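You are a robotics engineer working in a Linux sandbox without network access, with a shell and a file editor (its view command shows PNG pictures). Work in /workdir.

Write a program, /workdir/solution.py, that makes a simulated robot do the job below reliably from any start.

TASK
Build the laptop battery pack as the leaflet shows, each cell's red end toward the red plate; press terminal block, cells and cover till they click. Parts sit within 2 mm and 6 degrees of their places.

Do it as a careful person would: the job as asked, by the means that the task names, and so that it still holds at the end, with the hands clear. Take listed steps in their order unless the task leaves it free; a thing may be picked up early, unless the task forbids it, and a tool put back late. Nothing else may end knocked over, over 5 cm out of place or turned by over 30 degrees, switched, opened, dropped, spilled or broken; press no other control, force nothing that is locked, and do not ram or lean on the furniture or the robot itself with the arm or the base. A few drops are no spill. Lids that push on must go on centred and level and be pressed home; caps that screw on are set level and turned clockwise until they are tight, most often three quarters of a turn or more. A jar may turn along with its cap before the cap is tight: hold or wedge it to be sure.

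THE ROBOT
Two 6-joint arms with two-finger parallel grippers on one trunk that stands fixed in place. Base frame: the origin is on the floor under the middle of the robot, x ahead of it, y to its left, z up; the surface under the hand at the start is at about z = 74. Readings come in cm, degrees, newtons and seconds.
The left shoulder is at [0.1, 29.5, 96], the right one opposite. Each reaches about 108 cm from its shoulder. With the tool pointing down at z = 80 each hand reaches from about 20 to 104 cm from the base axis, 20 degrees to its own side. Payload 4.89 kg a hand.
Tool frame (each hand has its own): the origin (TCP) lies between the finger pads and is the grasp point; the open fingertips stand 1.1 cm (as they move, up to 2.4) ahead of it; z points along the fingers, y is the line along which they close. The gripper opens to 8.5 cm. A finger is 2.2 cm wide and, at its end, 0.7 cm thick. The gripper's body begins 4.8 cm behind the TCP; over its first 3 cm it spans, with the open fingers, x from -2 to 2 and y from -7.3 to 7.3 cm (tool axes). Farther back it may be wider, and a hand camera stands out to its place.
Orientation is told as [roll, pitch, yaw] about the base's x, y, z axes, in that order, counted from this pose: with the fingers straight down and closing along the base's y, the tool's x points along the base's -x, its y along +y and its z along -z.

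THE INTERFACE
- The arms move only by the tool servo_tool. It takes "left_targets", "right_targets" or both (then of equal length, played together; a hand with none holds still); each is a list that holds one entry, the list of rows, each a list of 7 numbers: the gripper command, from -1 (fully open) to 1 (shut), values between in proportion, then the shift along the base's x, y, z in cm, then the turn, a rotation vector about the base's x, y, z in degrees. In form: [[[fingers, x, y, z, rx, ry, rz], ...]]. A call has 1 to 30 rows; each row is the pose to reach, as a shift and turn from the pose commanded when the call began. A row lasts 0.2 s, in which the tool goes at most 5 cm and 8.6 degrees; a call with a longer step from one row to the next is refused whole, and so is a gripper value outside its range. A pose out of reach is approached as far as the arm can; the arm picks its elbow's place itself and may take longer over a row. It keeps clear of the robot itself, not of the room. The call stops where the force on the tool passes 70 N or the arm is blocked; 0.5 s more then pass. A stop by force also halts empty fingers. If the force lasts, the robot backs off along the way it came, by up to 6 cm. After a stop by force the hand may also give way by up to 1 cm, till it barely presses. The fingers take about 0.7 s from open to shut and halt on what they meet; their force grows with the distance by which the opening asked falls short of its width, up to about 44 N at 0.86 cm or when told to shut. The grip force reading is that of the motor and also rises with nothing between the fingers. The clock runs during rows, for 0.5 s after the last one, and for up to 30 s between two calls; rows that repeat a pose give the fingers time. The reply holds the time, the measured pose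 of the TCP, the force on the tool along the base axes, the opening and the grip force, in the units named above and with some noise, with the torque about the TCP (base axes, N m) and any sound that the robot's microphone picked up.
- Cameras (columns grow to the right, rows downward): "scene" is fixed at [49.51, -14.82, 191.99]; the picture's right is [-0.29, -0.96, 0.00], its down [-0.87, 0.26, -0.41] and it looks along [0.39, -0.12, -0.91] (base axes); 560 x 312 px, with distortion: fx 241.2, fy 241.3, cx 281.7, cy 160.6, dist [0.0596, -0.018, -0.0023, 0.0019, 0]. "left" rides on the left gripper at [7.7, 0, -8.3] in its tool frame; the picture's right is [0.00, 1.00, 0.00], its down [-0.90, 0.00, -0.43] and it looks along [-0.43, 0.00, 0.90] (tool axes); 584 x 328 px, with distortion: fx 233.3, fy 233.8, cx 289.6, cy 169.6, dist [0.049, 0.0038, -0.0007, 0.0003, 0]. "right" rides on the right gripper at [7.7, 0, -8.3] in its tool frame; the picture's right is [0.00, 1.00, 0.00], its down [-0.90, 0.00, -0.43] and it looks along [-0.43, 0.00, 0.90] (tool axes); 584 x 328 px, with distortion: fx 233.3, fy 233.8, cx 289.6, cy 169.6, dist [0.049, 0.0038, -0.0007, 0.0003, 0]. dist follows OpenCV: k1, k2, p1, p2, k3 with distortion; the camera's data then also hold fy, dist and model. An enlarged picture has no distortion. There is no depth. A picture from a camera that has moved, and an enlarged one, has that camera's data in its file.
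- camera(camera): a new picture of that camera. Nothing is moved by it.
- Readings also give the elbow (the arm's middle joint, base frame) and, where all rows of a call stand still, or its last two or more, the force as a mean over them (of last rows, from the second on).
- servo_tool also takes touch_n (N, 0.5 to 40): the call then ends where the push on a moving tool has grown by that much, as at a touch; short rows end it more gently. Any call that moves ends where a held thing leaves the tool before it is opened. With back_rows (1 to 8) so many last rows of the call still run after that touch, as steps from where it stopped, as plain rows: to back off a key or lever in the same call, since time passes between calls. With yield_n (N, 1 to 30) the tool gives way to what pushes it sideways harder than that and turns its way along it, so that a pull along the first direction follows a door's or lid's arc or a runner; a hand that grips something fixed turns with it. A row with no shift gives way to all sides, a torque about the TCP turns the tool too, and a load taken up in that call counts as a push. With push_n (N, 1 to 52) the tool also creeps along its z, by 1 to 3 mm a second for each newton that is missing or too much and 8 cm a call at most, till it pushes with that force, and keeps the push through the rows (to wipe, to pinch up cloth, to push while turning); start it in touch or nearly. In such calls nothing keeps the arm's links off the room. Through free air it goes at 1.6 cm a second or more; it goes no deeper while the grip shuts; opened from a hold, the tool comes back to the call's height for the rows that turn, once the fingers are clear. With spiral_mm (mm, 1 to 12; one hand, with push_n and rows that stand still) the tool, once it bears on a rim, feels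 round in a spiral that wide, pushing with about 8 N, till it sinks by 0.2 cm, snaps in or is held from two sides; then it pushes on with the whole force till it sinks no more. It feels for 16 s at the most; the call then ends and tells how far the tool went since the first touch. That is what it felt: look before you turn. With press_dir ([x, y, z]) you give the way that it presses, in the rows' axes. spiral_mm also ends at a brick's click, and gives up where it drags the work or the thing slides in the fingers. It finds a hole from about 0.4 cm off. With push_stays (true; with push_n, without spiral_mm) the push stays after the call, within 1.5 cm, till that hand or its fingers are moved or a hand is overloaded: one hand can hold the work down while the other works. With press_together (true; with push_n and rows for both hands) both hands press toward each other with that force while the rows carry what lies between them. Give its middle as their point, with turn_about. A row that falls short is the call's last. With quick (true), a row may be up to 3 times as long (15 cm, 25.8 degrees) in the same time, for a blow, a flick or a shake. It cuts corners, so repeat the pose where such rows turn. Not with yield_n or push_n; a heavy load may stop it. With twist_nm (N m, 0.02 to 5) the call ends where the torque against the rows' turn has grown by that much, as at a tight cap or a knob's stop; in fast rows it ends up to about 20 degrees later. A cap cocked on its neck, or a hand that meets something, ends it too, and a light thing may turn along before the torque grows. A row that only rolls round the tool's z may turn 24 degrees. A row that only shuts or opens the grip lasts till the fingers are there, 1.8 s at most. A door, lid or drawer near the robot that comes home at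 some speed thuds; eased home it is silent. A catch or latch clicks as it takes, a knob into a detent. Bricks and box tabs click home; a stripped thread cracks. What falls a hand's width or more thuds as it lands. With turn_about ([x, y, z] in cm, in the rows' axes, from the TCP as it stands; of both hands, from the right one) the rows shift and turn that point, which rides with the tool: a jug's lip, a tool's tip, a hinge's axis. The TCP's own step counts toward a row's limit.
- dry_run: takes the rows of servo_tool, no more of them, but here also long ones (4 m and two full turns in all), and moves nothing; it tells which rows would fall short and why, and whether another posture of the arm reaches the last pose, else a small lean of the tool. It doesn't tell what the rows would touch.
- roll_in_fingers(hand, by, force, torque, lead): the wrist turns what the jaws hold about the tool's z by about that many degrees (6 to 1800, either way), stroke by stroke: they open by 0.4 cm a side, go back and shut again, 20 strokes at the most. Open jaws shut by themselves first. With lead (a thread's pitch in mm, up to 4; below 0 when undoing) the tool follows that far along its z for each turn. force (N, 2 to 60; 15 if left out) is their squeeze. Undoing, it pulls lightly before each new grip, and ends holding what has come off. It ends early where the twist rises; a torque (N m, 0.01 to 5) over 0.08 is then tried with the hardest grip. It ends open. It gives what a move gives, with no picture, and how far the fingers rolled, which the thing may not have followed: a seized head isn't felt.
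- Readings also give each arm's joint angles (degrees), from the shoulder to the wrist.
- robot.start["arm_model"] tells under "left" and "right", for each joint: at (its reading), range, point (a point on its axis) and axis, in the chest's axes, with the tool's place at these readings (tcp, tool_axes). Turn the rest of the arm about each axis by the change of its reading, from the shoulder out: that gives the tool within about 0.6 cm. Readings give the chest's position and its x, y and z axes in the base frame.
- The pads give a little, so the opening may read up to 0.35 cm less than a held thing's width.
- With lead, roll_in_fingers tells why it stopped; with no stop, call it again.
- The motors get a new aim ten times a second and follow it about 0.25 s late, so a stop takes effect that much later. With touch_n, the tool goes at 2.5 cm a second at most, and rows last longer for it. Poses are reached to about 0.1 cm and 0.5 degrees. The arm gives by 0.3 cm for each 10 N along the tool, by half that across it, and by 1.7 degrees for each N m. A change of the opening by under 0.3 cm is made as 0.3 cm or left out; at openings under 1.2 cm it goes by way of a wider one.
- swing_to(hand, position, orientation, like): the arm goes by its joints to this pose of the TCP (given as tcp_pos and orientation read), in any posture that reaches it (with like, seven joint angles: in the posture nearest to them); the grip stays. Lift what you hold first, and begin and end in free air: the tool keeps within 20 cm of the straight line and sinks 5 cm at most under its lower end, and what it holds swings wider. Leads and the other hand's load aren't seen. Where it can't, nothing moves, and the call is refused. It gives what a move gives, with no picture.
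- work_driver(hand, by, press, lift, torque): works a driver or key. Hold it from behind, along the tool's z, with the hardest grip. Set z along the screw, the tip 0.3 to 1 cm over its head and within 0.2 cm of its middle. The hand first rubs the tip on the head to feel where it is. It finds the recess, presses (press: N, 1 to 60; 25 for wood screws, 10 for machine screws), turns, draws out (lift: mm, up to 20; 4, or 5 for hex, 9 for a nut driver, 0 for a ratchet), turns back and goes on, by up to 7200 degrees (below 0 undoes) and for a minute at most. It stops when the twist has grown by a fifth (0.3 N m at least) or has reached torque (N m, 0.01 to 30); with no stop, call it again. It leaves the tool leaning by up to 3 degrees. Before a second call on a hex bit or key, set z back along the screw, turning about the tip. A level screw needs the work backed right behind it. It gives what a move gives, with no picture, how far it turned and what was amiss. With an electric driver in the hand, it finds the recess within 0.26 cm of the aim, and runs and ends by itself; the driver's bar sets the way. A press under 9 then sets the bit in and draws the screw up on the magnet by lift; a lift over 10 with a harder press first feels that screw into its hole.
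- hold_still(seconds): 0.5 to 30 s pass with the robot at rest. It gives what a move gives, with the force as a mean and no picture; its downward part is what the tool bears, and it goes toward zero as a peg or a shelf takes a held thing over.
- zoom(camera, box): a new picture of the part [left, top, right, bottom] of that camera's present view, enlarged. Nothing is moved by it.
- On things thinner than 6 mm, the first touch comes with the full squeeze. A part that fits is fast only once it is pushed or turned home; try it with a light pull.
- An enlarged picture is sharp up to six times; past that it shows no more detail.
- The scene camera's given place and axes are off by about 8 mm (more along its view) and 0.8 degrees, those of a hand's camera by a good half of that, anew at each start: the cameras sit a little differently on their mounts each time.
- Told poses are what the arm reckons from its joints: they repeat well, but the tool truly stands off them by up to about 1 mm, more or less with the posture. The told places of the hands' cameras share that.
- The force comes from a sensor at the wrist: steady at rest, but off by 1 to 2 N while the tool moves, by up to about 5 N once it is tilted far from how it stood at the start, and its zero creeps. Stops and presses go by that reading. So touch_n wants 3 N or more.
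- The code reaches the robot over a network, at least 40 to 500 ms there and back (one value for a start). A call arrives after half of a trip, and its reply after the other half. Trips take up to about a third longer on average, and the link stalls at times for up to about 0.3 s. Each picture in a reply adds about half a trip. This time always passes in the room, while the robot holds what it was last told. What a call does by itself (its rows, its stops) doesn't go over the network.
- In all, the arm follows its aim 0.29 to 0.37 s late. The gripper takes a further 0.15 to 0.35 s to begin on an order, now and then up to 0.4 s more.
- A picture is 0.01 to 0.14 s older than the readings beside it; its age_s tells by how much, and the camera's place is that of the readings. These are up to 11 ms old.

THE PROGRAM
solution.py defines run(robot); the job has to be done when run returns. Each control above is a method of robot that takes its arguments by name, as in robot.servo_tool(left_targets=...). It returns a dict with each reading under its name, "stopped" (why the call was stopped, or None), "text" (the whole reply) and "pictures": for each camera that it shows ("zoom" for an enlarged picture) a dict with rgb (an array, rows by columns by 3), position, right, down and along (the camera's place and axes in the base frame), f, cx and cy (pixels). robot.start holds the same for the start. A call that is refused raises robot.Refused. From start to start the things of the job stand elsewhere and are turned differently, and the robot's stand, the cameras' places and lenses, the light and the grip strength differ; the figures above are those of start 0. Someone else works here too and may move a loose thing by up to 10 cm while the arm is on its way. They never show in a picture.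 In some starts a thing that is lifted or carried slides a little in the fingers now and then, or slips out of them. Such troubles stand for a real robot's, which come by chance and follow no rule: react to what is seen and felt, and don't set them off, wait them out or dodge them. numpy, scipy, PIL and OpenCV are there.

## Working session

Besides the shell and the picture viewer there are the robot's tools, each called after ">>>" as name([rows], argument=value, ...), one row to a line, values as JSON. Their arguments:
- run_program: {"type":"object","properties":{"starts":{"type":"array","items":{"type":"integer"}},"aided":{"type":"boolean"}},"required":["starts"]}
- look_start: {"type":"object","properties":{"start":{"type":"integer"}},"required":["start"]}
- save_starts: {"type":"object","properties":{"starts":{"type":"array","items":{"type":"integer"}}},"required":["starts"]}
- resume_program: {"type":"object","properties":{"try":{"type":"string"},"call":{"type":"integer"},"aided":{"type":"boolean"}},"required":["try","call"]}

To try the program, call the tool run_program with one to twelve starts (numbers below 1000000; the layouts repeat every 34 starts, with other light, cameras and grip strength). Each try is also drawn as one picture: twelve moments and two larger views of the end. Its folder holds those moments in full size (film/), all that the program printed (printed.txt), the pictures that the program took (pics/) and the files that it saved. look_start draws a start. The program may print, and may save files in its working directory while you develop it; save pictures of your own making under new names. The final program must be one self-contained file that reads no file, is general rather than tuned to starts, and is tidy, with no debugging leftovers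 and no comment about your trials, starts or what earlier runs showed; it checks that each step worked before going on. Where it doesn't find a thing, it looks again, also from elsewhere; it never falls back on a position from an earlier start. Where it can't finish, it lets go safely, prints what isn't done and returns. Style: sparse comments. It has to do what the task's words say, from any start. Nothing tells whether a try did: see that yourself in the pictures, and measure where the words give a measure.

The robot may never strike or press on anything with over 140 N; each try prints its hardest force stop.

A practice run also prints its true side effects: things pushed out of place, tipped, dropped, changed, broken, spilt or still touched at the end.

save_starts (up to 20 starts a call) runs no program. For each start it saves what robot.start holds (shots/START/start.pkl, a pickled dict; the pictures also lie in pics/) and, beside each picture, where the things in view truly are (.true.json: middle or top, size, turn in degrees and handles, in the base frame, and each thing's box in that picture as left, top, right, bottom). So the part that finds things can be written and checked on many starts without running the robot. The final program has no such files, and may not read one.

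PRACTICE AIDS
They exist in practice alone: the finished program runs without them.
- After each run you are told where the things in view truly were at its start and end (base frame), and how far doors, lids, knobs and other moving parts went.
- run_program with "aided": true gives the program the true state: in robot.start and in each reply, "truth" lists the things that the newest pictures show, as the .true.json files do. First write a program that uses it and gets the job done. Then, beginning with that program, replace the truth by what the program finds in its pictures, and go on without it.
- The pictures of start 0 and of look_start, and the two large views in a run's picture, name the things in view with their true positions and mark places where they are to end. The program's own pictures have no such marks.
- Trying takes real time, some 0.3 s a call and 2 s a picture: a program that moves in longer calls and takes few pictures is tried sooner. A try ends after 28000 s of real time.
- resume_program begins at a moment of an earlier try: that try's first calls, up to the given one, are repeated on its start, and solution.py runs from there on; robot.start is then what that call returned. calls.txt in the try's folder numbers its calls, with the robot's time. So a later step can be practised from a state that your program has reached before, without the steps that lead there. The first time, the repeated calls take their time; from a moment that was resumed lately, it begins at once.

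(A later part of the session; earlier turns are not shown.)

```bash
cd /workdir && ls -la dev runs && cat dev/p1_core.py
```

```text
dev:
total 100
drwxr-xr-x 2 agent agent  4096 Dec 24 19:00 .
drwxr-xr-x 7 agent agent  4096 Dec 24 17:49 ..
-rw-r--r-- 1 agent agent  1327 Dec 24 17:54 ba0.py
-rw-r--r-- 1 agent agent  1853 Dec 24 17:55 ba1.py
-rw-r--r-- 1 agent agent  1921 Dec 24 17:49 base.py
-rw-r--r-- 1 agent agent  1212 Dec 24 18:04 col.py
-rw-r--r-- 1 agent agent  1282 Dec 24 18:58 dbg.py
-rw-r--r-- 1 agent agent  4546 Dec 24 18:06 exp1.py
-rw-r--r-- 1 agent agent  2137 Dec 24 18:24 exp2.py
-rw-r--r-- 1 agent agent  2321 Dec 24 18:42 exp3.py
-rw-r--r-- 1 agent agent  2060 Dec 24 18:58 lib.py
-rw-r--r-- 1 agent agent   713 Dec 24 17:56 o2.py
-rw-r--r-- 1 agent agent  1915 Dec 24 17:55 ortho.py
-rw-r--r-- 1 agent agent 18006 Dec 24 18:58 p1_core.py
-rw-r--r-- 1 agent agent 14269 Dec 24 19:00 p2_see.py
-rw-r--r-- 1 agent agent   755 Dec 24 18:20 show.py
-rw-r--r-- 1 agent agent  1233 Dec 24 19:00 t_spot.py

runs:
total 92
drwxr-xr-x 23 agent agent 4096 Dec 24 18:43 .
drwxr-xr-x  7 agent agent 4096 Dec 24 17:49 ..
drwxr-xr-x  4 agent agent 4096 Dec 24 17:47 002_start0
drwxr-xr-x  4 agent agent 4096 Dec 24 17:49 003_start5
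drwxr-xr-x  4 agent agent 4096 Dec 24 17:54 004_start5
drwxr-xr-x  4 agent agent 4096 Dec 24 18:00 005_start0
drwxr-xr-x  4 agent agent 4096 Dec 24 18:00 005_start1
drwxr-xr-x  4 agent agent 4096 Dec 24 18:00 005_start12
drwxr-xr-x  4 agent agent 4096 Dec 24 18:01 005_start13
drwxr-xr-x  4 agent agent 4096 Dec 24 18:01 005_start16
drwxr-xr-x  4 agent agent 4096 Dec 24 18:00 005_start17
drwxr-xr-x  4 agent agent 4096 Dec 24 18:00 005_start19
drwxr-xr-x  4 agent agent 4096 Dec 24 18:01 005_start2
drwxr-xr-x  4 agent agent 4096 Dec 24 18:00 005_start3
drwxr-xr-x  4 agent agent 4096 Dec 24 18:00 005_start4
drwxr-xr-x  4 agent agent 4096 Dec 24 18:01 005_start5
drwxr-xr-x  4 agent agent 4096 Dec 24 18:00 005_start7
drwxr-xr-x  4 agent agent 4096 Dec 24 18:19 006_start5
drwxr-xr-x  4 agent agent 4096 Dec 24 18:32 007_start5
drwxr-xr-x  4 agent agent 4096 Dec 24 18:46 008_start0
drwxr-xr-x  4 agent agent 4096 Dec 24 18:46 008_start12
drwxr-xr-x  4 agent agent 4096 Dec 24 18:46 008_start16
drwxr-xr-x  4 agent agent 4096 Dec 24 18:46 008_start3
"""Builds the laptop battery pack with the right arm and its camera. Units: cm, degrees, N."""
import cv2
import numpy as np
from scipy.optimize import least_squares
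from scipy.spatial.transform import Rotation

BENCH_Z = 74.0
UP = np.array([0.0, 0.0, 1.0])

# Shell frame: on its floor, x toward the terminals, y toward the board's channel.
FLOOR = 0.63
PLATE_PITCH = 7.0
ROW_Y = 1.075
RIB_TOP = 0.8
SHELL_MIDDLE = (1.0, 0.475)
MARKS = [(kind, bay * PLATE_PITCH + dx, row * ROW_Y)
         for bay in (-1, 0, 1) for kind, dx in (("-", -1.917), ("+", 1.807)) for row in (-1, 1)]


class Failed(Exception):
    """A step that could not be finished."""


class Dropped(Exception):
    """The held part has left the fingers."""


def wrap(angle):
    return (angle + 180.0) % 360.0 - 180.0


def unit(v):
    return v / np.maximum(np.linalg.norm(v, axis=-1, keepdims=True), 1e-9)


def turned(rotation_vector):
    return Rotation.from_rotvec(rotation_vector, degrees=True).as_matrix()


def swing(a, b):
    """The shortest turn, as a rotation vector, from one direction to another."""
    normal = np.cross(a, b)
    return unit(normal) * np.degrees(np.arctan2(np.linalg.norm(normal), np.dot(a, b)))


class Pose:
    def __init__(self, p, R):
        self.p, self.R = np.array(p, float), np.array(R, float)

    def __matmul__(self, other):
        if isinstance(other, Pose):
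            return Pose(self.p + self.R @ other.p, self.R @ other.R)
        return np.asarray(other, float) @ self.R.T + self.p

    def inv(self):
        return Pose(-self.R.T @ self.p, self.R.T)

    def nudged(self, d):
        """Shifted and turned along its own axes."""
        return self @ Pose(d[:3], turned(d[3:6]))

    def raised(self, dz):
        return Pose(self.p + [0, 0, dz], self.R)

    def levelled(self):
        return at(*self.p, self.yaw)

    def turn_to(self, other):
        return Rotation.from_matrix(other.R @ self.R.T).as_rotvec(degrees=True)

    def near(self, other, distance, angle):
        return np.linalg.norm(other.p - self.p) < distance and np.linalg.norm(self.turn_to(other)) < angle

    @property
    def tilt(self):
        return float(np.linalg.norm(swing(UP, self.R[:, 2])))

    @property
    def yaw(self):
        return float(np.degrees(np.arctan2(self.R[1, 0], self.R[0, 0])))


def at(x=0.0, y=0.0, z=0.0, yaw=0.0, pitch=0.0, roll=0.0):
    return Pose((x, y, z), Rotation.from_euler("xyz", (roll, pitch, yaw), degrees=True).as_matrix())


def told_camera(picture):
    return Pose(picture["position"], np.array([picture[k] for k in ("right", "down", "along")]).T)


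class View:
    """An enlarged (undistorted) picture with the pose of its camera."""

    def __init__(self, picture, correction, cast, grip, opening):
        self.rgb = cv2.GaussianBlur(np.float32(picture["rgb"] / cast), (0, 0), 0.7)
        self.f, self.centre = picture["f"], np.array([picture["cx"], picture["cy"]])
        self.told = told_camera(picture)
        self.camera = self.told @ correction
        self.grip = grip
        self.clear = self.past_fingers(opening)

    def past_fingers(self, opening):
        """1 where the hand's own fingers hide nothing."""
        clear = np.ones(self.rgb.shape[:2], np.float32)
        for low, high in finger_boxes(opening, 0.05):
            box = (low + high) / 2 + corners(1, 1, -1, 1) * (high - low) / 2
            for side in (-1, 1):
                uv = np.clip(self.project(self.grip @ (box * (1, side, 1))), -2e4, 2e4)
                cv2.fillConvexPoly(clear, cv2.convexHull(np.round(uv).astype(np.int32)), 0)
        return clear

    def project(self, points):
        q = self.camera.inv() @ points
        return q[..., :2] / np.maximum(q[..., 2:], 0.1) * self.f + self.centre

    def sample(self, uv):
        """Colours at these pixels, and whether they are in plain view."""
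        u, v = np.asarray(uv, np.float32).transpose(2, 0, 1)
        return (cv2.remap(self.rgb, u, v, cv2.INTER_LINEAR, borderMode=cv2.BORDER_REPLICATE),
                cv2.remap(self.clear, u, v, cv2.INTER_LINEAR, borderValue=0) > 0.99)

    def rays(self, uv):
        return np.concatenate([(uv - self.centre) / self.f, np.ones_like(uv[..., :1])], -1) @ self.camera.R.T

    def flat(self, frame, half_x, half_y, scale):
        """The frame's xy plane seen square on (columns along x, rows along y) and where it is in view."""
        return self.sample(self.project(frame @ plane_grid(half_x, half_y, scale)))


def plane_grid(half_x, half_y, scale):
    nx, ny = int(round(half_x * scale)), int(round(half_y * scale))
    x, y = np.meshgrid(np.arange(-nx, nx + 1) / scale, np.arange(-ny, ny + 1) / scale)
    return np.dstack([x, y, np.zeros_like(x)])


def tip_depth(opening):
    """How far the fingertips stand below the TCP."""
    return float(np.interp(opening, [0, 1.25, 2.1, 3.0, 4.2, 5.4, 6.4, 7.5, 8.5],
                           [2.39, 2.41, 2.38, 2.34, 2.19, 2.0, 1.79, 1.47, 1.07]))


def finger_boxes(opening, margin=0.0):
    """Pad, back and knuckle of the finger on the grip frame's +y side, as lowest and highest corners."""
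    y, z = opening / 2, -tip_depth(opening)
    boxes = (((-1.1, y, z), (1.1, y + 0.65, z + 3.8)),
             ((-1.1, y + 0.6, z + 0.62), (1.1, y + 1.28, z + 3.8)),
             ((-1.8, y, z + 3.7), (1.8, y + 1.4, z + 5.0)),
             ((-1.0, y + 1.2, z + 3.8), (1.0, y + 3.2, z + 5.2)),
             ((-1.8, min(y, 1.5), z + 5.0), (1.8, max(y + 3.5, 6.0), 7.0)))
    return [(np.subtract(low, margin), np.add(high, margin)) for low, high in boxes]


class Hand:
    """One arm. Its grip frame sits at the TCP: x away from the camera, y across the jaws, z up the tool."""

    def __init__(self, robot, side):
        self.robot, self.side, self.reply = robot, side, robot.start
        model = robot.start["arm_model"][side]
        point, axis = np.array(model["point"]), np.array(model["axis"])
        self.shoulder = point[0] + robot.start["chest position"]
        self.arm_length = np.linalg.norm(point[3] - point[0]) + np.linalg.norm(point[4] - point[3])
        self.wrist_offset = (point[5] - point[4]) @ axis[1]
        self.wrist_length = abs((point[6] - point[5]) @ axis[5])
        self.tool_length = abs((model["tcp"] - point[5]) @ axis[6])
        self.lens = robot.start["pictures"][side]
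        self.mount = self.pose.inv() @ told_camera(self.lens)
        self.correction, self.cast = at(), np.ones(3)
        self.aim = self.numbers(self.pose)
        self.fingers, self.load_width, self.clicks = -1.0, None, 0

    def read(self, name):
        return np.array(self.reply[f"{self.side}_{name}"], float)

    @property
    def pose(self):
        return at(*self.read("tcp_pos"), *self.read("orientation")[::-1])

    @property
    def commanded(self):
        return self.posed(self.aim)

    @property
    def opening(self):
        return float(self.read("width"))

    def posture(self, pose):
        """The reach that the arm has to spare in this pose, and the angle of its last joint."""
        up = pose.R[:, 2]
        wrist = pose.p + self.tool_length * up - self.shoulder
        first = np.arctan2(wrist[1], wrist[0]) - np.arcsin(np.clip(self.wrist_offset / np.hypot(*wrist[:2]), -1, 1))
        lateral = np.array([-np.sin(first), np.cos(first), 0])
        link = unit(np.cross(lateral, up))
        spare = self.arm_length - np.linalg.norm(wrist - self.wrist_offset * lateral - self.wrist_length * link)
        return spare, np.degrees(np.arctan2(pose.R[:, 0] @ np.cross(up, link), pose.R[:, 0] @ link))

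    def reaches(self, pose, margin=0.7):
        spare, last = self.posture(pose)
        return spare > margin and abs(last) < 168

    def within_reach(self, pose):
        """The pose, drawn in and turned back as far as the arm needs."""
        while self.posture(pose)[0] < 1.0:
            pose = Pose(pose.p + 0.5 * unit((self.shoulder - pose.p) * (1, 1, 0)), pose.R)
        last = self.posture(pose)[1]
        return pose @ at(yaw=np.clip(last, -167, 167) - last)

    def numbers(self, pose):
        """Place, tilt and spin, the spin counted so that the last joint stays between its stops."""
        tilt = swing(UP, pose.R[:, 2])
        spin, last = Pose(pose.p, turned(-tilt) @ pose.R).yaw, self.posture(pose)[1]
        return np.r_[pose.p, tilt[:2], last + wrap(spin - last)]

    @staticmethod
    def posed(numbers):
        return Pose(numbers[:3], turned([*numbers[3:5], 0]) @ at(yaw=numbers[5]).R)

    def follow_reading(self):
        self.aim = self.numbers(self.pose)

    def note(self, reply):
        self.reply = {**self.reply, **reply}
        self.clicks += sum(line.startswith("heard") and ("snap" in line or "click" in line)
                           for line in reply["text"].split("\n"))

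    def play(self, aims, **options):
        start = self.commanded
        rows = [[float(v) for v in (self.fingers, *(a[:3] - start.p), *start.turn_to(self.posed(a)))] for a in aims]
        self.note(self.robot.servo_tool(**{f"{self.side}_targets": [rows]}, **options))
        stopped = self.reply["stopped"]
        self.aim = aims[-1]
        if stopped or "push_n" in options or not self.pose.near(self.commanded, 0.6, 2.0):
            self.follow_reading()
        if self.load_width and ("left the tool" in (stopped or "") or self.opening < 0.5 * self.load_width):
            self.load_width = None
            raise Dropped
        return stopped

    def move(self, *poses, step=4.0, **options):
        """Straight lines through the poses; returns why it stopped early, if it did."""
        aims, last = [], self.aim
        for pose in poses:
            goal = self.numbers(pose)
            d = goal - last
            n = int(np.ceil(max(np.linalg.norm(d[:3]) / step, (np.linalg.norm(d[3:5]) + abs(d[5])) / 8.0) - 0.01))
            aims += [last + d * k / n for k in range(1, n + 1)]
            last = goal
        aims.append(last)
        while aims:
            n = 1
            while n < min(30, len(aims)) and np.abs(aims[n][3:] - self.aim[3:]).sum() < 160:
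                n += 1
            stopped = self.play(aims[:n], **options)
            if stopped:
                return stopped
            aims = aims[n:]
        return None

    def touch(self, pose, force=4.0, step=0.25):
        return self.move(pose, step=step, touch_n=force)

    def press(self, force):
        self.play([self.aim] * 7, push_n=force)

    def aim_fingers(self, opening):
        """The opening that the fingers take with the next move."""
        self.fingers, self.load_width = float(np.clip(1 - 2 * opening / 8.5, -1, 1)), None

    def set_opening(self, opening):
        self.aim_fingers(opening)
        self.play([self.aim] * 3)

    def camera_at(self, grip):
        return grip @ self.mount @ self.correction

    def facing(self, point, yaw, pitch, distance):
        """The grip pose from which the camera looks straight at the point."""
        grip = at(yaw=yaw, pitch=pitch)
        return self.within_reach(Pose(point - self.camera_at(grip) @ (0, 0, distance), grip.R))

    def zoom(self, box):
        box = [float(v) for v in box]
        self.note(self.robot.zoom(camera=self.side, box=box))
        return View(self.reply["pictures"]["zoom"], self.correction, self.cast, self.pose, self.opening)

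    def look(self, points, margin=8.0):
        """A picture enlarged on these points."""
        q = self.camera_at(self.pose).inv() @ np.asarray(points, float)
        xy = q[:, :2] / np.maximum(q[:, 2:], 1.0)
        bend = self.lens.get("dist", [0.0])[0]
        uv = xy * (1 + bend * (xy ** 2).sum(1, keepdims=True)) * self.lens["f"] + [self.lens["cx"], self.lens["cy"]]
        size = np.array(self.lens["rgb"].shape[1::-1], float)
        low, high = np.clip(uv.min(0) - margin, 0, size), np.clip(uv.max(0) + margin, 0, size)
        half = size / 2 * np.clip(((high - low) / size).max(), 1 / 6, 1)
        middle = np.clip((low + high) / 2, half, size - half)
        return self.zoom([*(middle - half), *(middle + half)])


def corners(half_x, half_y, *heights):
    return np.array([(sx * half_x, sy * half_y, z) for sx in (-1, 1) for sy in (-1, 1) for z in heights or (0,)])


# ---------------------------------------------------------------- finding the shell

def paint(half_x, half_y, scale, boxes, yaw=0.0):
    """A soft-edged picture of rectangles (x, y, half x, half y, value), turned by yaw."""
    q = at(yaw=-yaw) @ plane_grid(half_x, half_y, scale)
    picture = np.zeros(q.shape[:2], np.float32)
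    for x, y, hx, hy, value in boxes:
        cover = (np.clip((hx - np.abs(q[..., 0] - x)) * scale + 0.5, 0, 1)
                 * np.clip((hy - np.abs(q[..., 1] - y)) * scale + 0.5, 0, 1))
        picture += (cover * (value - picture)).astype(np.float32)
    return picture


def mark_boxes(kind, x=0.0, y=0.0):
    return [(x, y, 0.62, 0.125, 1), (x, y, 0.125, 0.62, 1)] if kind == "+" else [(x, y, 0.485, 0.125, 1)]


def mark_channel(rgb, kind):
    return np.ascontiguousarray(rgb[..., 0] - rgb[..., 1] if kind == "+" else rgb[..., 2])


def peak(score, scale):
    """The best value of a match and its offset from the middle, finer than a pixel."""
    row, column = np.unravel_index(np.argmax(score), score.shape)
    offset = []
    for line, i in ((score[row], column), (score[:, column], row)):
        fine = 0.0
        if 0 < i < len(line) - 1:
            fine = 0.5 * (line[i - 1] - line[i + 1]) / min(line[i - 1] - 2 * line[i] + line[i + 1], -1e-9)
        offset.append((i + fine - (len(line) - 1) / 2) / scale)
    return float(score[row, column]), offset


def match_shell(view, frame, reach, yaws, scale):
    """Slides the pattern of plus and minus marks over the frame's plane."""
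    best = (-1.0, frame)
    patterns = {kind: cv2.GaussianBlur(paint(10.0, 2.0, scale, [
        b for k, x, y in MARKS if k == kind for b in mark_boxes(k, x, y)]), (0, 0), 1.0) for kind in "+-"}
    for yaw in yaws:
        plane = frame @ at(yaw=yaw)
        rgb, seen = view.flat(plane, 10.0 + reach, 2.0 + reach, scale)
        rgb[~seen] = np.median(rgb[seen], axis=0) if seen.any() else 0
        score = sum(np.nan_to_num(cv2.matchTemplate(mark_channel(rgb, kind), patterns[kind], cv2.TM_CCOEFF_NORMED))
                    for kind in "+-") / 2
        value, offset = peak(score, scale)
        if value > best[0]:
            best = (value, plane @ at(*offset))
    return best


def read_marks(view, shell):
    """Pairs of (mark in the shell's frame, ray from the camera) for the marks in plain view."""
    found = []
    for kind, x, y in MARKS:
        half_y = 0.66 if kind == "+" else 0.3
        rgb, seen = view.flat(shell @ at(x, y), 1.0, half_y + 0.2, 40)
        pattern = cv2.GaussianBlur(paint(0.8, half_y, 40, mark_boxes(kind)), (0, 0), 1.5)
        value, offset = peak(cv2.matchTemplate(mark_channel(rgb, kind), pattern, cv2.TM_CCOEFF_NORMED), 40)
        if seen.all() and value > 0.88 and max(np.abs(offset)) < 0.19:
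            ray = view.camera.inv() @ (shell @ (x + offset[0], y + offset[1], 0))
            found.append((np.array([x, y, 0.0]), ray[:2] / ray[2]))
    return found


def adjust(sightings, shell, floor_z=None):
    """The camera's true seat on its mount and the shell's pose, from marks seen in several poses."""
    def misses(x):
        correction, frame = at().nudged(x[:6]), shell @ at(*x[6:])
        out = [x[:6] * 0.01, [0.0 if floor_z is None else 5 * (frame.p[2] - floor_z)]]
        for told, marks in sightings:
            q = (told @ correction).inv() @ (frame @ np.array([m[0] for m in marks]))
            out.append((q[:, :2] - np.array([m[1] for m in marks]) * q[:, 2:]).ravel())
        return np.concatenate(out)

    fit = least_squares(misses, np.zeros(10), loss="soft_l1", f_scale=0.02)
    return at().nudged(fit.x[:6]), shell @ at(*fit.x[6:]), float(np.std(fit.fun[7:]))


def find_shell(hand):
    for x, y in ((54, -30), (62, -20), (44, -30), (58, -45), (54, -5)):
        hand.move(at(x, y, 114))
        view = hand.zoom([90, 10, 494, 237])
        value, shell = match_shell(view, at(x + 14, y, BENCH_Z + FLOOR), 32, np.arange(-180, 180, 3.0), 4)
        if value < 0.4:
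            continue
        view = hand.look(shell @ corners(13, 4))
        value, shell = match_shell(view, shell, 1.5, np.arange(-4, 4.1, 1.0), 10)
        if value > 0.55:
            return shell
    raise Failed("the shell was not found")


def calibrate(hand, shell):
    sightings, greys = [], []
    across = wrap(shell.yaw + 90) if abs(wrap(shell.yaw + 90)) <= 90 else wrap(shell.yaw - 90)
    for turn, pitch, distance in ((90, 25, 22), (90, 0, 18), (0, 0, 17), (-90, 0, 18), (-90, 25, 22), (0, -20, 24)):
        if hand.move(hand.facing(shell.p, across + turn, pitch, distance)):
            continue
        view = hand.look(shell @ (corners(10.5, 2.5) if turn == 0 else corners(7, 2.5)))
        value, seen = match_shell(view, shell, 1.3, np.arange(-2, 2.1, 0.5), 15)
        marks = read_marks(view, seen)
        if len(marks) >= 4:
            sightings.append((view.told, marks))
            rgb, shown = view.sample(view.project(seen @ np.array([[(x, y, 0) for x in (-7, 0, 7)] for y in (-ROW_Y, ROW_Y)])))
            greys += list(rgb[shown] / rgb[shown][:, 1:2])
    if len(sightings) < 4:
        raise Failed("the marks in the shell could not be read")
    hand.correction, shell, scatter = adjust(sightings, shell)
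    if scatter > 0.05:
        raise Failed("the marks in the shell do not agree from view to view")
    hand.cast = np.median(greys, axis=0) / (1.01, 1.0, 1.02)
    rib = at(*shell.p[:2], shell.p[2] + RIB_TOP + tip_depth(0), across)
    hand.set_opening(0)
    hand.move(rib.raised(4.0), rib.raised(1.0))
    touched = hand.touch(rib.raised(-0.9), 3.0, 0.2)
    floor_z = shell.p[2] + hand.pose.p[2] - rib.p[2]
    hand.move(rib.raised(5))
    if touched and abs(floor_z - shell.p[2]) < 0.4:
        hand.correction, shell, _ = adjust(sightings, shell, floor_z)
    return shell
```

```bash
cd /workdir && cat dev/p2_see.py && cat dev/dbg.py && cat dev/lib.py
```

```text
# ---------------------------------------------------------------- seeing the parts

CELL_RADIUS, CELL_BAND = 0.91, 2.22
LABEL = [(-9.5, -2.0), (3.5, -2.0), (3.5, 2.0), (-9.5, 2.0)]
ARROW = [(9.0, -1.0), (11.4, 0.0), (9.0, 1.0)]


class Part:
    """A part's own frame: at its middle, x along it (toward a cell's red end, the cover's arrow), z up."""

    def __init__(self, name, paint, size):
        self.name, self.paint, self.half = name, paint, np.array(size) / 2

    def box(self, margin=0.0):
        x, y, z = self.half + margin
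        return corners(x, y, -z, z)


RED, BLUE, LINK = (Part(name, paint, (4.18, 0.34, 1.7)) for name, paint in (
    ("plus plate", "red"), ("minus plate", "blue"), ("link plate", "yellow")))
BOARD = Part("protection board", "green", (11.0, 0.18, 1.7))
BLOCK = Part("terminal block", "pale", (2.6, 1.3, 1.5))
CELL = Part("cell", "teal", (6.5, 2 * CELL_RADIUS, 2 * CELL_RADIUS))
COVER = Part("cover", "dark", (24.8, 5.6, 1.2))


def ramp(value, zero, one):
    return np.clip((value - zero) / (one - zero), 0, 1)


def likeness(rgb, paint):
    """0 to 1: how well the colours go with a paint, whatever the shade."""
    r, g, b = np.moveaxis(rgb + 6, -1, 0)
    cool, warm = (g - r) / (g + r), (g - b) / (g + b)
    if paint == "red":
        return ramp(cool, -0.19, -0.32)
    if paint == "yellow":
        return ramp(warm + 0.8 * cool, 0.125, 0.23) * ramp(cool, 0.03, -0.01) * ramp(cool, -0.25, -0.18)
    if paint == "blue":
        return ramp(warm, -0.06, -0.14)
    if paint == "teal":
        return ramp(cool, 0.03, 0.16) * ramp(warm, -0.08, -0.02)
    if paint == "green":
        return ramp(cool, 0.02, 0.08) * ramp(warm, 0.0, 0.05)
    if paint == "bright":
        return b / 150
    grey = ramp(np.abs(r - b) / (r + b), 0.19, 0.1) * ramp(np.abs(cool), 0.1, 0.06)
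    return grey * ramp(g, *{"white": (90, 200), "pale": (45, 140), "dark": (180, 120)}[paint])


def segment(paint, a, b, inner, crease=False):
    """Edge samples: (paint on the inner side, is it a crease, points, tangents, steps toward that side)."""
    a, b = np.array(a, float), np.array(b, float)
    length = np.linalg.norm(b - a)
    n = int(np.clip(length / 0.4 + 3, 4, 16))
    points = a + (b - a) * np.linspace(0, 1, n + 2)[1:-1, None]
    return paint, crease, points, np.tile(unit(b - a), (n, 1)), np.tile(unit(inner - (a + b) / 2), (n, 1))


def arc(paint, x, radius, first, last, axial, radial):
    angle = np.linspace(first, last, 11)[1:-1]
    out = np.c_[0 * angle, np.cos(angle), np.sin(angle)]
    return paint, False, out * radius + (x, 0, 0), np.cross((1, 0, 0), out), out * radial + (axial, 0, 0)


def polygon(paint, points):
    points = np.array(points, float)
    return [segment(paint, a, b, points.mean(0)) for a, b in zip(points, np.roll(points, -1, 0))]


def box_outline(part, eye, creases=True, bevel=0.03):
    edges = []
    for a in range(3):
        b, c = (a + 1) % 3, (a + 2) % 3
        for sb, sc in ((-1, -1), (-1, 1), (1, -1), (1, 1)):
            sign = np.zeros(3)
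            sign[[b, c]] = sb, sc
            facing = int((sign * eye > part.half).sum())
            if facing == 1 or facing == 2 and creases:
                middle, along = sign * (part.half - bevel), np.eye(3)[a]
                out = unit(np.cross(along, eye - middle)) if facing == 1 else unit(sign)
                out *= np.sign(out @ sign)
                middle = middle + bevel * out
                reach = along * part.half
                edges.append(segment(part.paint, middle - reach, middle + reach, middle - sign, facing == 2))
    return edges


def cell_outline(eye):
    length, radius = CELL.half[0], CELL_RADIUS
    front = np.arctan2(eye[2], eye[1])
    spread = np.arccos(min(radius / np.hypot(*eye[1:]), 1.0))
    edges = [arc("red", CELL_BAND, radius, front - spread, front + spread, 1, 0)]
    for angle in (front - spread, front + spread):
        rim = np.array([0, np.cos(angle), np.sin(angle)]) * radius
        for paint, first, last in (("teal", -length, CELL_BAND - 0.1), ("red", CELL_BAND, length - 0.1)):
            edges.append(segment(paint, rim + (first, 0, 0), rim + (last, 0, 0), ((first + last) / 2, 0, 0)))
    for paint, end, cap in (("teal", -1, 0.7), ("red", 1, 0.755)):
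        if end * eye[0] > length:
            edges.append(arc(paint, end * length, cap, front - spread, front + spread, 0, 1))
        else:
            edges.append(arc(paint, end * (length - 0.055), radius - 0.02, front - spread, front + spread, -end, 0))
    return edges


def outline(part, eye):
    """The edges of a part that show from this point of its own frame."""
    if part is CELL:
        return cell_outline(eye)
    edges = box_outline(part, eye, creases=part is not COVER)
    _, y, z = part.half
    if part is COVER and eye[2] > z:
        edges += polygon("white", [(*p, z) for p in LABEL]) + polygon("white", [(*p, z) for p in ARROW])
    if part is BLOCK:
        for shows, (y0, z0), (y1, z1) in ((eye[2] > z + 2, (-y, z), (-0.1, z)), (eye[1] < -y - 2, (-y, z), (-y, 0.0))):
            for x in np.arange(-3, 4) * 0.3 if shows else ():
                for side in (-1, 1):
                    edge = x + side * 0.06
                    edges.append(segment("pale", (edge, y0, z0), (edge, y1, z1), (edge + side, (y0 + y1) / 2, (z0 + z1) / 2)))
    return edges


def find_edges(view, part, pose, reach):
    """Searches across each edge of the model. Gives the points in plain view, the normals of the
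    planes from the camera through the edges found there, and how much each one counts (0: none found)."""
    edges = outline(part, pose.inv() @ view.camera.p)
    points, tangents, inward = (np.concatenate([e[k] for e in edges]) for k in (2, 3, 4))
    paints, creases = (np.concatenate([[e[k]] * len(e[2]) for e in edges]) for k in (0, 1))
    uv = view.project(pose @ points)
    along = unit(view.project(pose @ (points + 0.01 * tangents)) - uv)
    across = along[:, ::-1] * (1, -1)
    across *= np.where(((view.project(pose @ (points + 0.01 * inward)) - uv) * across).sum(1) > 0, -1, 1)[:, None]
    scale = view.f / np.linalg.norm(pose @ points - view.camera.p, axis=1)
    step = np.maximum(reach * scale / 16, 0.7)[:, None]
    index = np.arange(-20, 21)
    rgb, seen = view.sample(uv[:, None] + (step * index)[..., None] * across[:, None])
    like = np.zeros(seen.shape)
    for paint in set(paints):
        like[paints == paint] = likeness(rgb[paints == paint], paint)

    def shifted(values, k):
        return values[:, 4 + k:37 + k]

    inner, outer = (sum(shifted(like, side * k) for k in (2, 3, 4)) / 3 for side in (-1, 1))
    slope = np.pad(np.linalg.norm(rgb[:, 2:] - rgb[:, :-2], axis=2), ((0, 0), (1, 1)))
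    before, here, after = (shifted(slope, k) for k in (-1, 0, 1))
    fits = np.where(creases[:, None], np.minimum(inner, outer), inner - outer)
    usable = shifted(seen, -3) & shifted(seen, 3) & (here >= before) & (here > after) & (fits > 0.25) & (here > 4)
    offset = step * index[4:-4] / scale[:, None]
    score = usable * fits * np.sqrt(here) * np.exp(-0.8 * (offset / reach) ** 2)
    rows, best = np.arange(len(uv)), score.argmax(1)
    fine = 0.5 * (before - after)[rows, best] / np.minimum((before - 2 * here + after)[rows, best], -1e-6)
    found = uv + step * (best - 16 + np.clip(fine, -1, 1))[:, None] * across
    normals = unit(np.cross(view.rays(found), view.rays(found + along)))
    counts = (score[rows, best] > 1e-3) * np.where(creases, 0.4, 1.0)
    keep = (seen[:, 20] | (counts > 0)) & ((counts > 0) | ~creases)
    return points[keep], normals[keep], counts[keep]


def track(part, pose, views, slack, reaches=(0.5, 0.25, 0.12), axes=None):
    """Fits the part's edges to the views. slack: how far it may be off along and about the axes
    (level ones by default). Gives the pose and the share of its edges that were found there."""
    axes = at(yaw=pose.yaw).R if axes is None else axes
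    stiffness = 0.03 / (np.array(slack, float) * np.repeat([1, np.pi / 180], 3))
    start, change, share = pose, np.zeros(6), 0.0
    for reach in reaches:
        found = [(*find_edges(view, part, pose, reach), view.camera.p) for view in views]
        points, normals, counts = (np.concatenate([f[k] for f in found]) for k in range(3))
        eyes = np.concatenate([np.tile(f[3], (len(f[0]), 1)) for f in found])
        if (counts > 0).sum() < 4:
            return pose, 0.0
        for softness in (0.6, 0.4, 0.25, 0.25):
            miss = ((pose @ points - eyes) * normals).sum(1)
            weight = np.sqrt(counts) / (1 + (miss / (softness * reach)) ** 2)
            rows = np.c_[normals @ axes, np.cross(points @ pose.R.T, normals) @ axes] * weight[:, None]
            firm = stiffness * max(1.0, reach / 0.25)
            change += np.linalg.lstsq(np.r_[rows, np.diag(firm)], -np.r_[miss * weight, firm * change], rcond=None)[0]
            pose = Pose(start.p + axes @ change[:3], turned(np.degrees(axes @ change[3:])) @ start.R)
        miss = ((pose @ points - eyes) * normals).sum(1)
        share = float(((counts > 0) & (np.abs(miss) < max(0.06, 0.3 * reach))).mean())
    return pose, share


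def patterns(part):
    """Tests from above: a paint, rectangles (x, y, half x, half y) that have it, and such as have not."""
    x = part.half[0]
    if part is CELL:
        return [("teal", [(-0.5, 0, 2.6, 0.7)], [(-3.9, 0, 0.4, 0.7), (2.9, 0, 0.4, 0.7), (0, -1.3, 2, 0.1), (0, 1.3, 2, 0.1)]),
                ("red", [(2.7, 0, 0.35, 0.7)], [(1.4, 0, 0.3, 0.7)])]
    if part is COVER:
        bare = [(6.2, 0, 2.3, 2.4), (-11, 0, 1.1, 2.4)]
        return [("white", [(-3, 0, 6.3, 1.8), (9.7, 0, 0.6, 0.5)], bare), ("dark", bare, [(0, -3.9, x, 0.4), (0, 3.9, x, 0.4)])]
    if part is BLOCK:
        return ([("bright", [(side * 0.95, 0, 0.25, 0.5)], [(side * 1.9, 0, 0.2, 0.6)]) for side in (-1, 1)]
                + [("bright", [(0, side * 0.25, 1.2, 0.3)], [(0, side * 1.3, 1.3, 0.2)]) for side in (-1, 1)])
    return [(part.paint, [(k * x * 0.38, 0, x * 0.17, 0.15)], [(k * x * 0.38, side * 1.3, x * 0.17, 0.9) for side in (-1, 1)])
            for k in range(-2, 3)]


def mosaic(views, frame, half_x, half_y, scale):
    """The frame's plane, each spot from the camera that looks most squarely on it."""
    points = frame @ plane_grid(half_x, half_y, scale)
    picture, nearest = np.zeros(points.shape, np.float32), np.full(points.shape[:2], np.inf)
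    for view in views:
        rgb, seen = view.sample(view.project(points))
        distance = np.linalg.norm(points - view.camera.p, axis=2)
        better = seen & (distance < nearest)
        picture[better], nearest[better] = rgb[better], distance[better]
    return picture, points


def spot(part, views, frame, half_x, half_y):
    """Rough poses of such parts over an area of the bench, as (score, pose), the best first."""
    scale, yaw_step = (4, 4) if part is COVER else (7, 4 if part is BOARD else 10)
    seen_at = {CELL: 1.2, COVER: 1.2, BLOCK: 1.4}.get(part, 1.5)
    rgb, points = mosaic(views, frame.raised(seen_at), half_x, half_y, scale)
    layers = {colour: np.float32(likeness(rgb, colour)) for colour, _, _ in patterns(part)}
    best, yaws = np.zeros(rgb.shape[:2]), np.zeros(rgb.shape[:2])
    size = part.half[0] + 1.3
    for yaw in range(0, 360 if part in (CELL, COVER) else 180, yaw_step):
        score = np.ones_like(best)
        for colour, *groups in patterns(part):
            has, has_not = (paint(size, size, scale, [(*box, 1) for box in group], yaw) for group in groups)
            kernel = has / has.sum() - has_not / has_not.sum()
            score *= np.maximum(cv2.filter2D(layers[colour], -1, kernel, borderType=cv2.BORDER_CONSTANT), 0)
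        score **= 1 / len(patterns(part))
        yaws[score > best] = yaw
        best = np.maximum(best, score)
    found = []
    while best.max() > 0.2 and len(found) < 14:
        i = np.unravel_index(best.argmax(), best.shape)
        pose = at(*points[i][:2], frame.p[2] + part.half[2], frame.yaw + yaws[i])
        found.append((float(best[i]), pose))
        best[(np.abs(pose.inv() @ points)[..., :2] < part.half[:2] * (1.2, 1) + 0.6).all(2)] = 0
    return found


def upright(part, pose):
    """Of the poses in which the part looks the same, the one whose z is the most nearly up."""
    if part is CELL:
        return at(*pose.p, pose.yaw, -np.degrees(np.arcsin(np.clip(pose.R[2, 0], -1, 1))))
    if part not in (BLOCK, COVER) and pose.R[2, 2] < 0:
        return pose @ at(roll=180)
    return pose


def recognise(part, views, rough, bench_z):
    """The part's pose, however it lies, and the share of its edges that agree in the last view."""
    if part is CELL:
        ways = [(0, pitch, 0, lift) for pitch in (0, -15, 15) for lift in (0, 0.7, 1.6)]
    elif part is COVER:
        ways = [(0, 0, 0, 0), (0, 0, 0, 1.2), (0, 0, -15, 0.8), (0, 0, 15, 0.8)]
    elif part is BLOCK:
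        ways = [(yaw, pitch, roll, lift) for pitch in (0, 90, -90) for roll in (0, 90, 180, 270)
                for yaw in ((0, 180) if pitch == 0 else (0,)) for lift in (0, 0.9)]
    else:
        slopes = (0,) if part is BOARD else (0, -25, 25)
        ways = [(0, pitch, roll, lift) for pitch in slopes for roll in (0, 90, 45, -45) for lift in (0.5, 0, 1.3)]
    eye, tries = views[-1].camera.p, []
    for yaw, pitch, roll, lift in ways:
        start = at(0, 0, 0, rough.yaw + yaw, pitch, roll)
        z = bench_z + lift - (start @ part.box())[:, 2].min()
        start.p = eye + (rough.p - eye) * (z - eye[2]) / (rough.p[2] - eye[2])
        tries.append(start)
    best = (-1.0, rough)
    for rank, start in enumerate([rough] + tries):
        pose, share = track(part, start, views, (1, 1, 0.3, 15, 8, 15), (0.9, 0.5, 0.25))
        if share > 0.3 or rank == 0:
            pose, share = track(part, upright(part, pose), views, (0.5, 0.5, 0.3, 8, 5, 5), (0.25, 0.12))
            sunk = bench_z - 0.15 - (pose @ part.box())[:, 2].min() if part is not CELL else bench_z + 0.75 - pose.p[2]
            share -= max(sunk, 0) * 0.5 + 0.04 * (pose.tilt > 8)
            if share > best[0] + 0.01:
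                best = (share, pose)
    pose = upright(part, best[1])
    return pose, track(part, pose, views[-1:], (0.03, 0.03, 0.03, 0.5, 0.5, 0.5), (0.12,))[1]


# ---- debugging hooks (dev builds only)
import pickle as _pk, sys as _sys, time as _time
np.set_printoptions(precision=2, suppress=True, linewidth=160)
Pose.__repr__ = lambda s: "(%.2f %.2f %.2f | %.1f %.1f %.1f)" % (*s.p, *Rotation.from_matrix(s.R).as_euler('xyz',degrees=True))
_n = [0]
_zoom = Hand.zoom
TRUTH = {}
def _z(self, box):
    v = _zoom(self, box)
    f = _sys._getframe(1); names = []
    while f and len(names) < 4:
        names.append(f.f_code.co_name); f = f.f_back
    _n[0] += 1
    v.n = _n[0]
    pic = self.reply["pictures"]["zoom"]
    tag = [n for n in names if n not in ("look",)][0]
    _pk.dump(dict(pic=pic, corr=(self.correction.p, self.correction.R), grip=(v.grip.p, v.grip.R), width=self.opening, cast=self.cast,
                  truth=self.reply.get("truth"), names=names, t=self.reply["time"], extra=dict(EXTRA)), open("v%03d_%s.pkl" % (_n[0], tag), "wb"))
    return v
EXTRA = {}
Hand.zoom = _z
_play = Hand.play
def _p(self, aims, **o):
    s = _play(self, aims, **o)
    extra = [l for l in self.reply["text"].split("\n") if not l.startswith(("left", "right", "chest", "time"))]
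    if s or extra: print("   [%.0f]" % self.reply["time"], (s or "")[:110], [e[:200] for e in extra if not s or s[:30] not in e], o)
    return s
Hand.play = _p
import sys,glob,pickle,os
import numpy as np,cv2
from PIL import Image
for f in ('p1_core','p2_see'):
    if os.path.exists(f'/workdir/dev/{f}.py'): exec(open(f'/workdir/dev/{f}.py').read())
np.set_printoptions(precision=2, suppress=True, linewidth=160)
Pose.__repr__ = lambda s: "(%.2f %.2f %.2f | %.1f %.1f %.1f)" % (*s.p, *Rotation.from_matrix(s.R).as_euler('xyz',degrees=True))
CAST={k:np.array(v)/(1.01,1,1.02) for k,v in {'008_start12':(1.06,1,.96),'008_start0':(.98,1,1.02),'008_start3':(1.05,1,.92),'008_start16':(1.09,1,.95),'006_start5':(1.04,1,.94)}.items()}
def load(run,k):
    d=pickle.load(open(glob.glob(f'/workdir/runs/{run}/v{k:03d}_*.pkl')[0],'rb'))
    v=View(d['pic'],Pose(*d['corr']),d.get('cast',CAST.get(run,np.ones(3))),Pose(*d['grip']),d['width']); v.d=d
    return v
def mont(ims,cols,sc=1,out='/tmp/m.png'):
    ims=[cv2.resize(np.clip(i,0,255).astype(np.uint8),None,fx=sc,fy=sc,interpolation=cv2.INTER_AREA) for i in ims]
    ims=[np.dstack([i]*3) if i.ndim==2 else i for i in ims]
    h=max(i.shape[0] for i in ims);w=max(i.shape[1] for i in ims)
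    ims=[np.pad(i,((0,h-i.shape[0]),(0,w-i.shape[1]),(0,0))) for i in ims]
    while len(ims)%cols: ims.append(ims[0]*0)
    Image.fromarray(np.vstack([np.hstack(ims[i:i+cols]) for i in range(0,len(ims),cols)])).save(out)
def draw(v,part,pose,reach=0.12,im=None):
    im=np.ascontiguousarray(np.clip(v.rgb,0,255).astype(np.uint8)) if im is None else im
    pts,n,c=find_edges(v,part,pose,reach)
    miss=np.abs(((pose@pts-v.camera.p)*n).sum(1))
    for p,ci,m in zip(v.project(pose@pts),c,miss):
        cv2.circle(im,(int(p[0]*8),int(p[1]*8)),10,(255,0,255) if ci==0 else (0,0,255) if m>.06 else (255,255,255) if ci<1 else (0,255,255),-1,cv2.LINE_AA,3)
    return im
NAMES={'red plus plate':(RED,90),'blue minus plate':(BLUE,90),'yellow link plate':(LINK,90),'protection board':(BOARD,0),'white terminal block':(BLOCK,90),'lithium cell':(CELL,0),'battery pack cover':(COVER,0)}
def truths(T,name):
    return [at(*t['centre'],t['yaw']+NAMES[name][1]) for t in T if t['name']==name]
```

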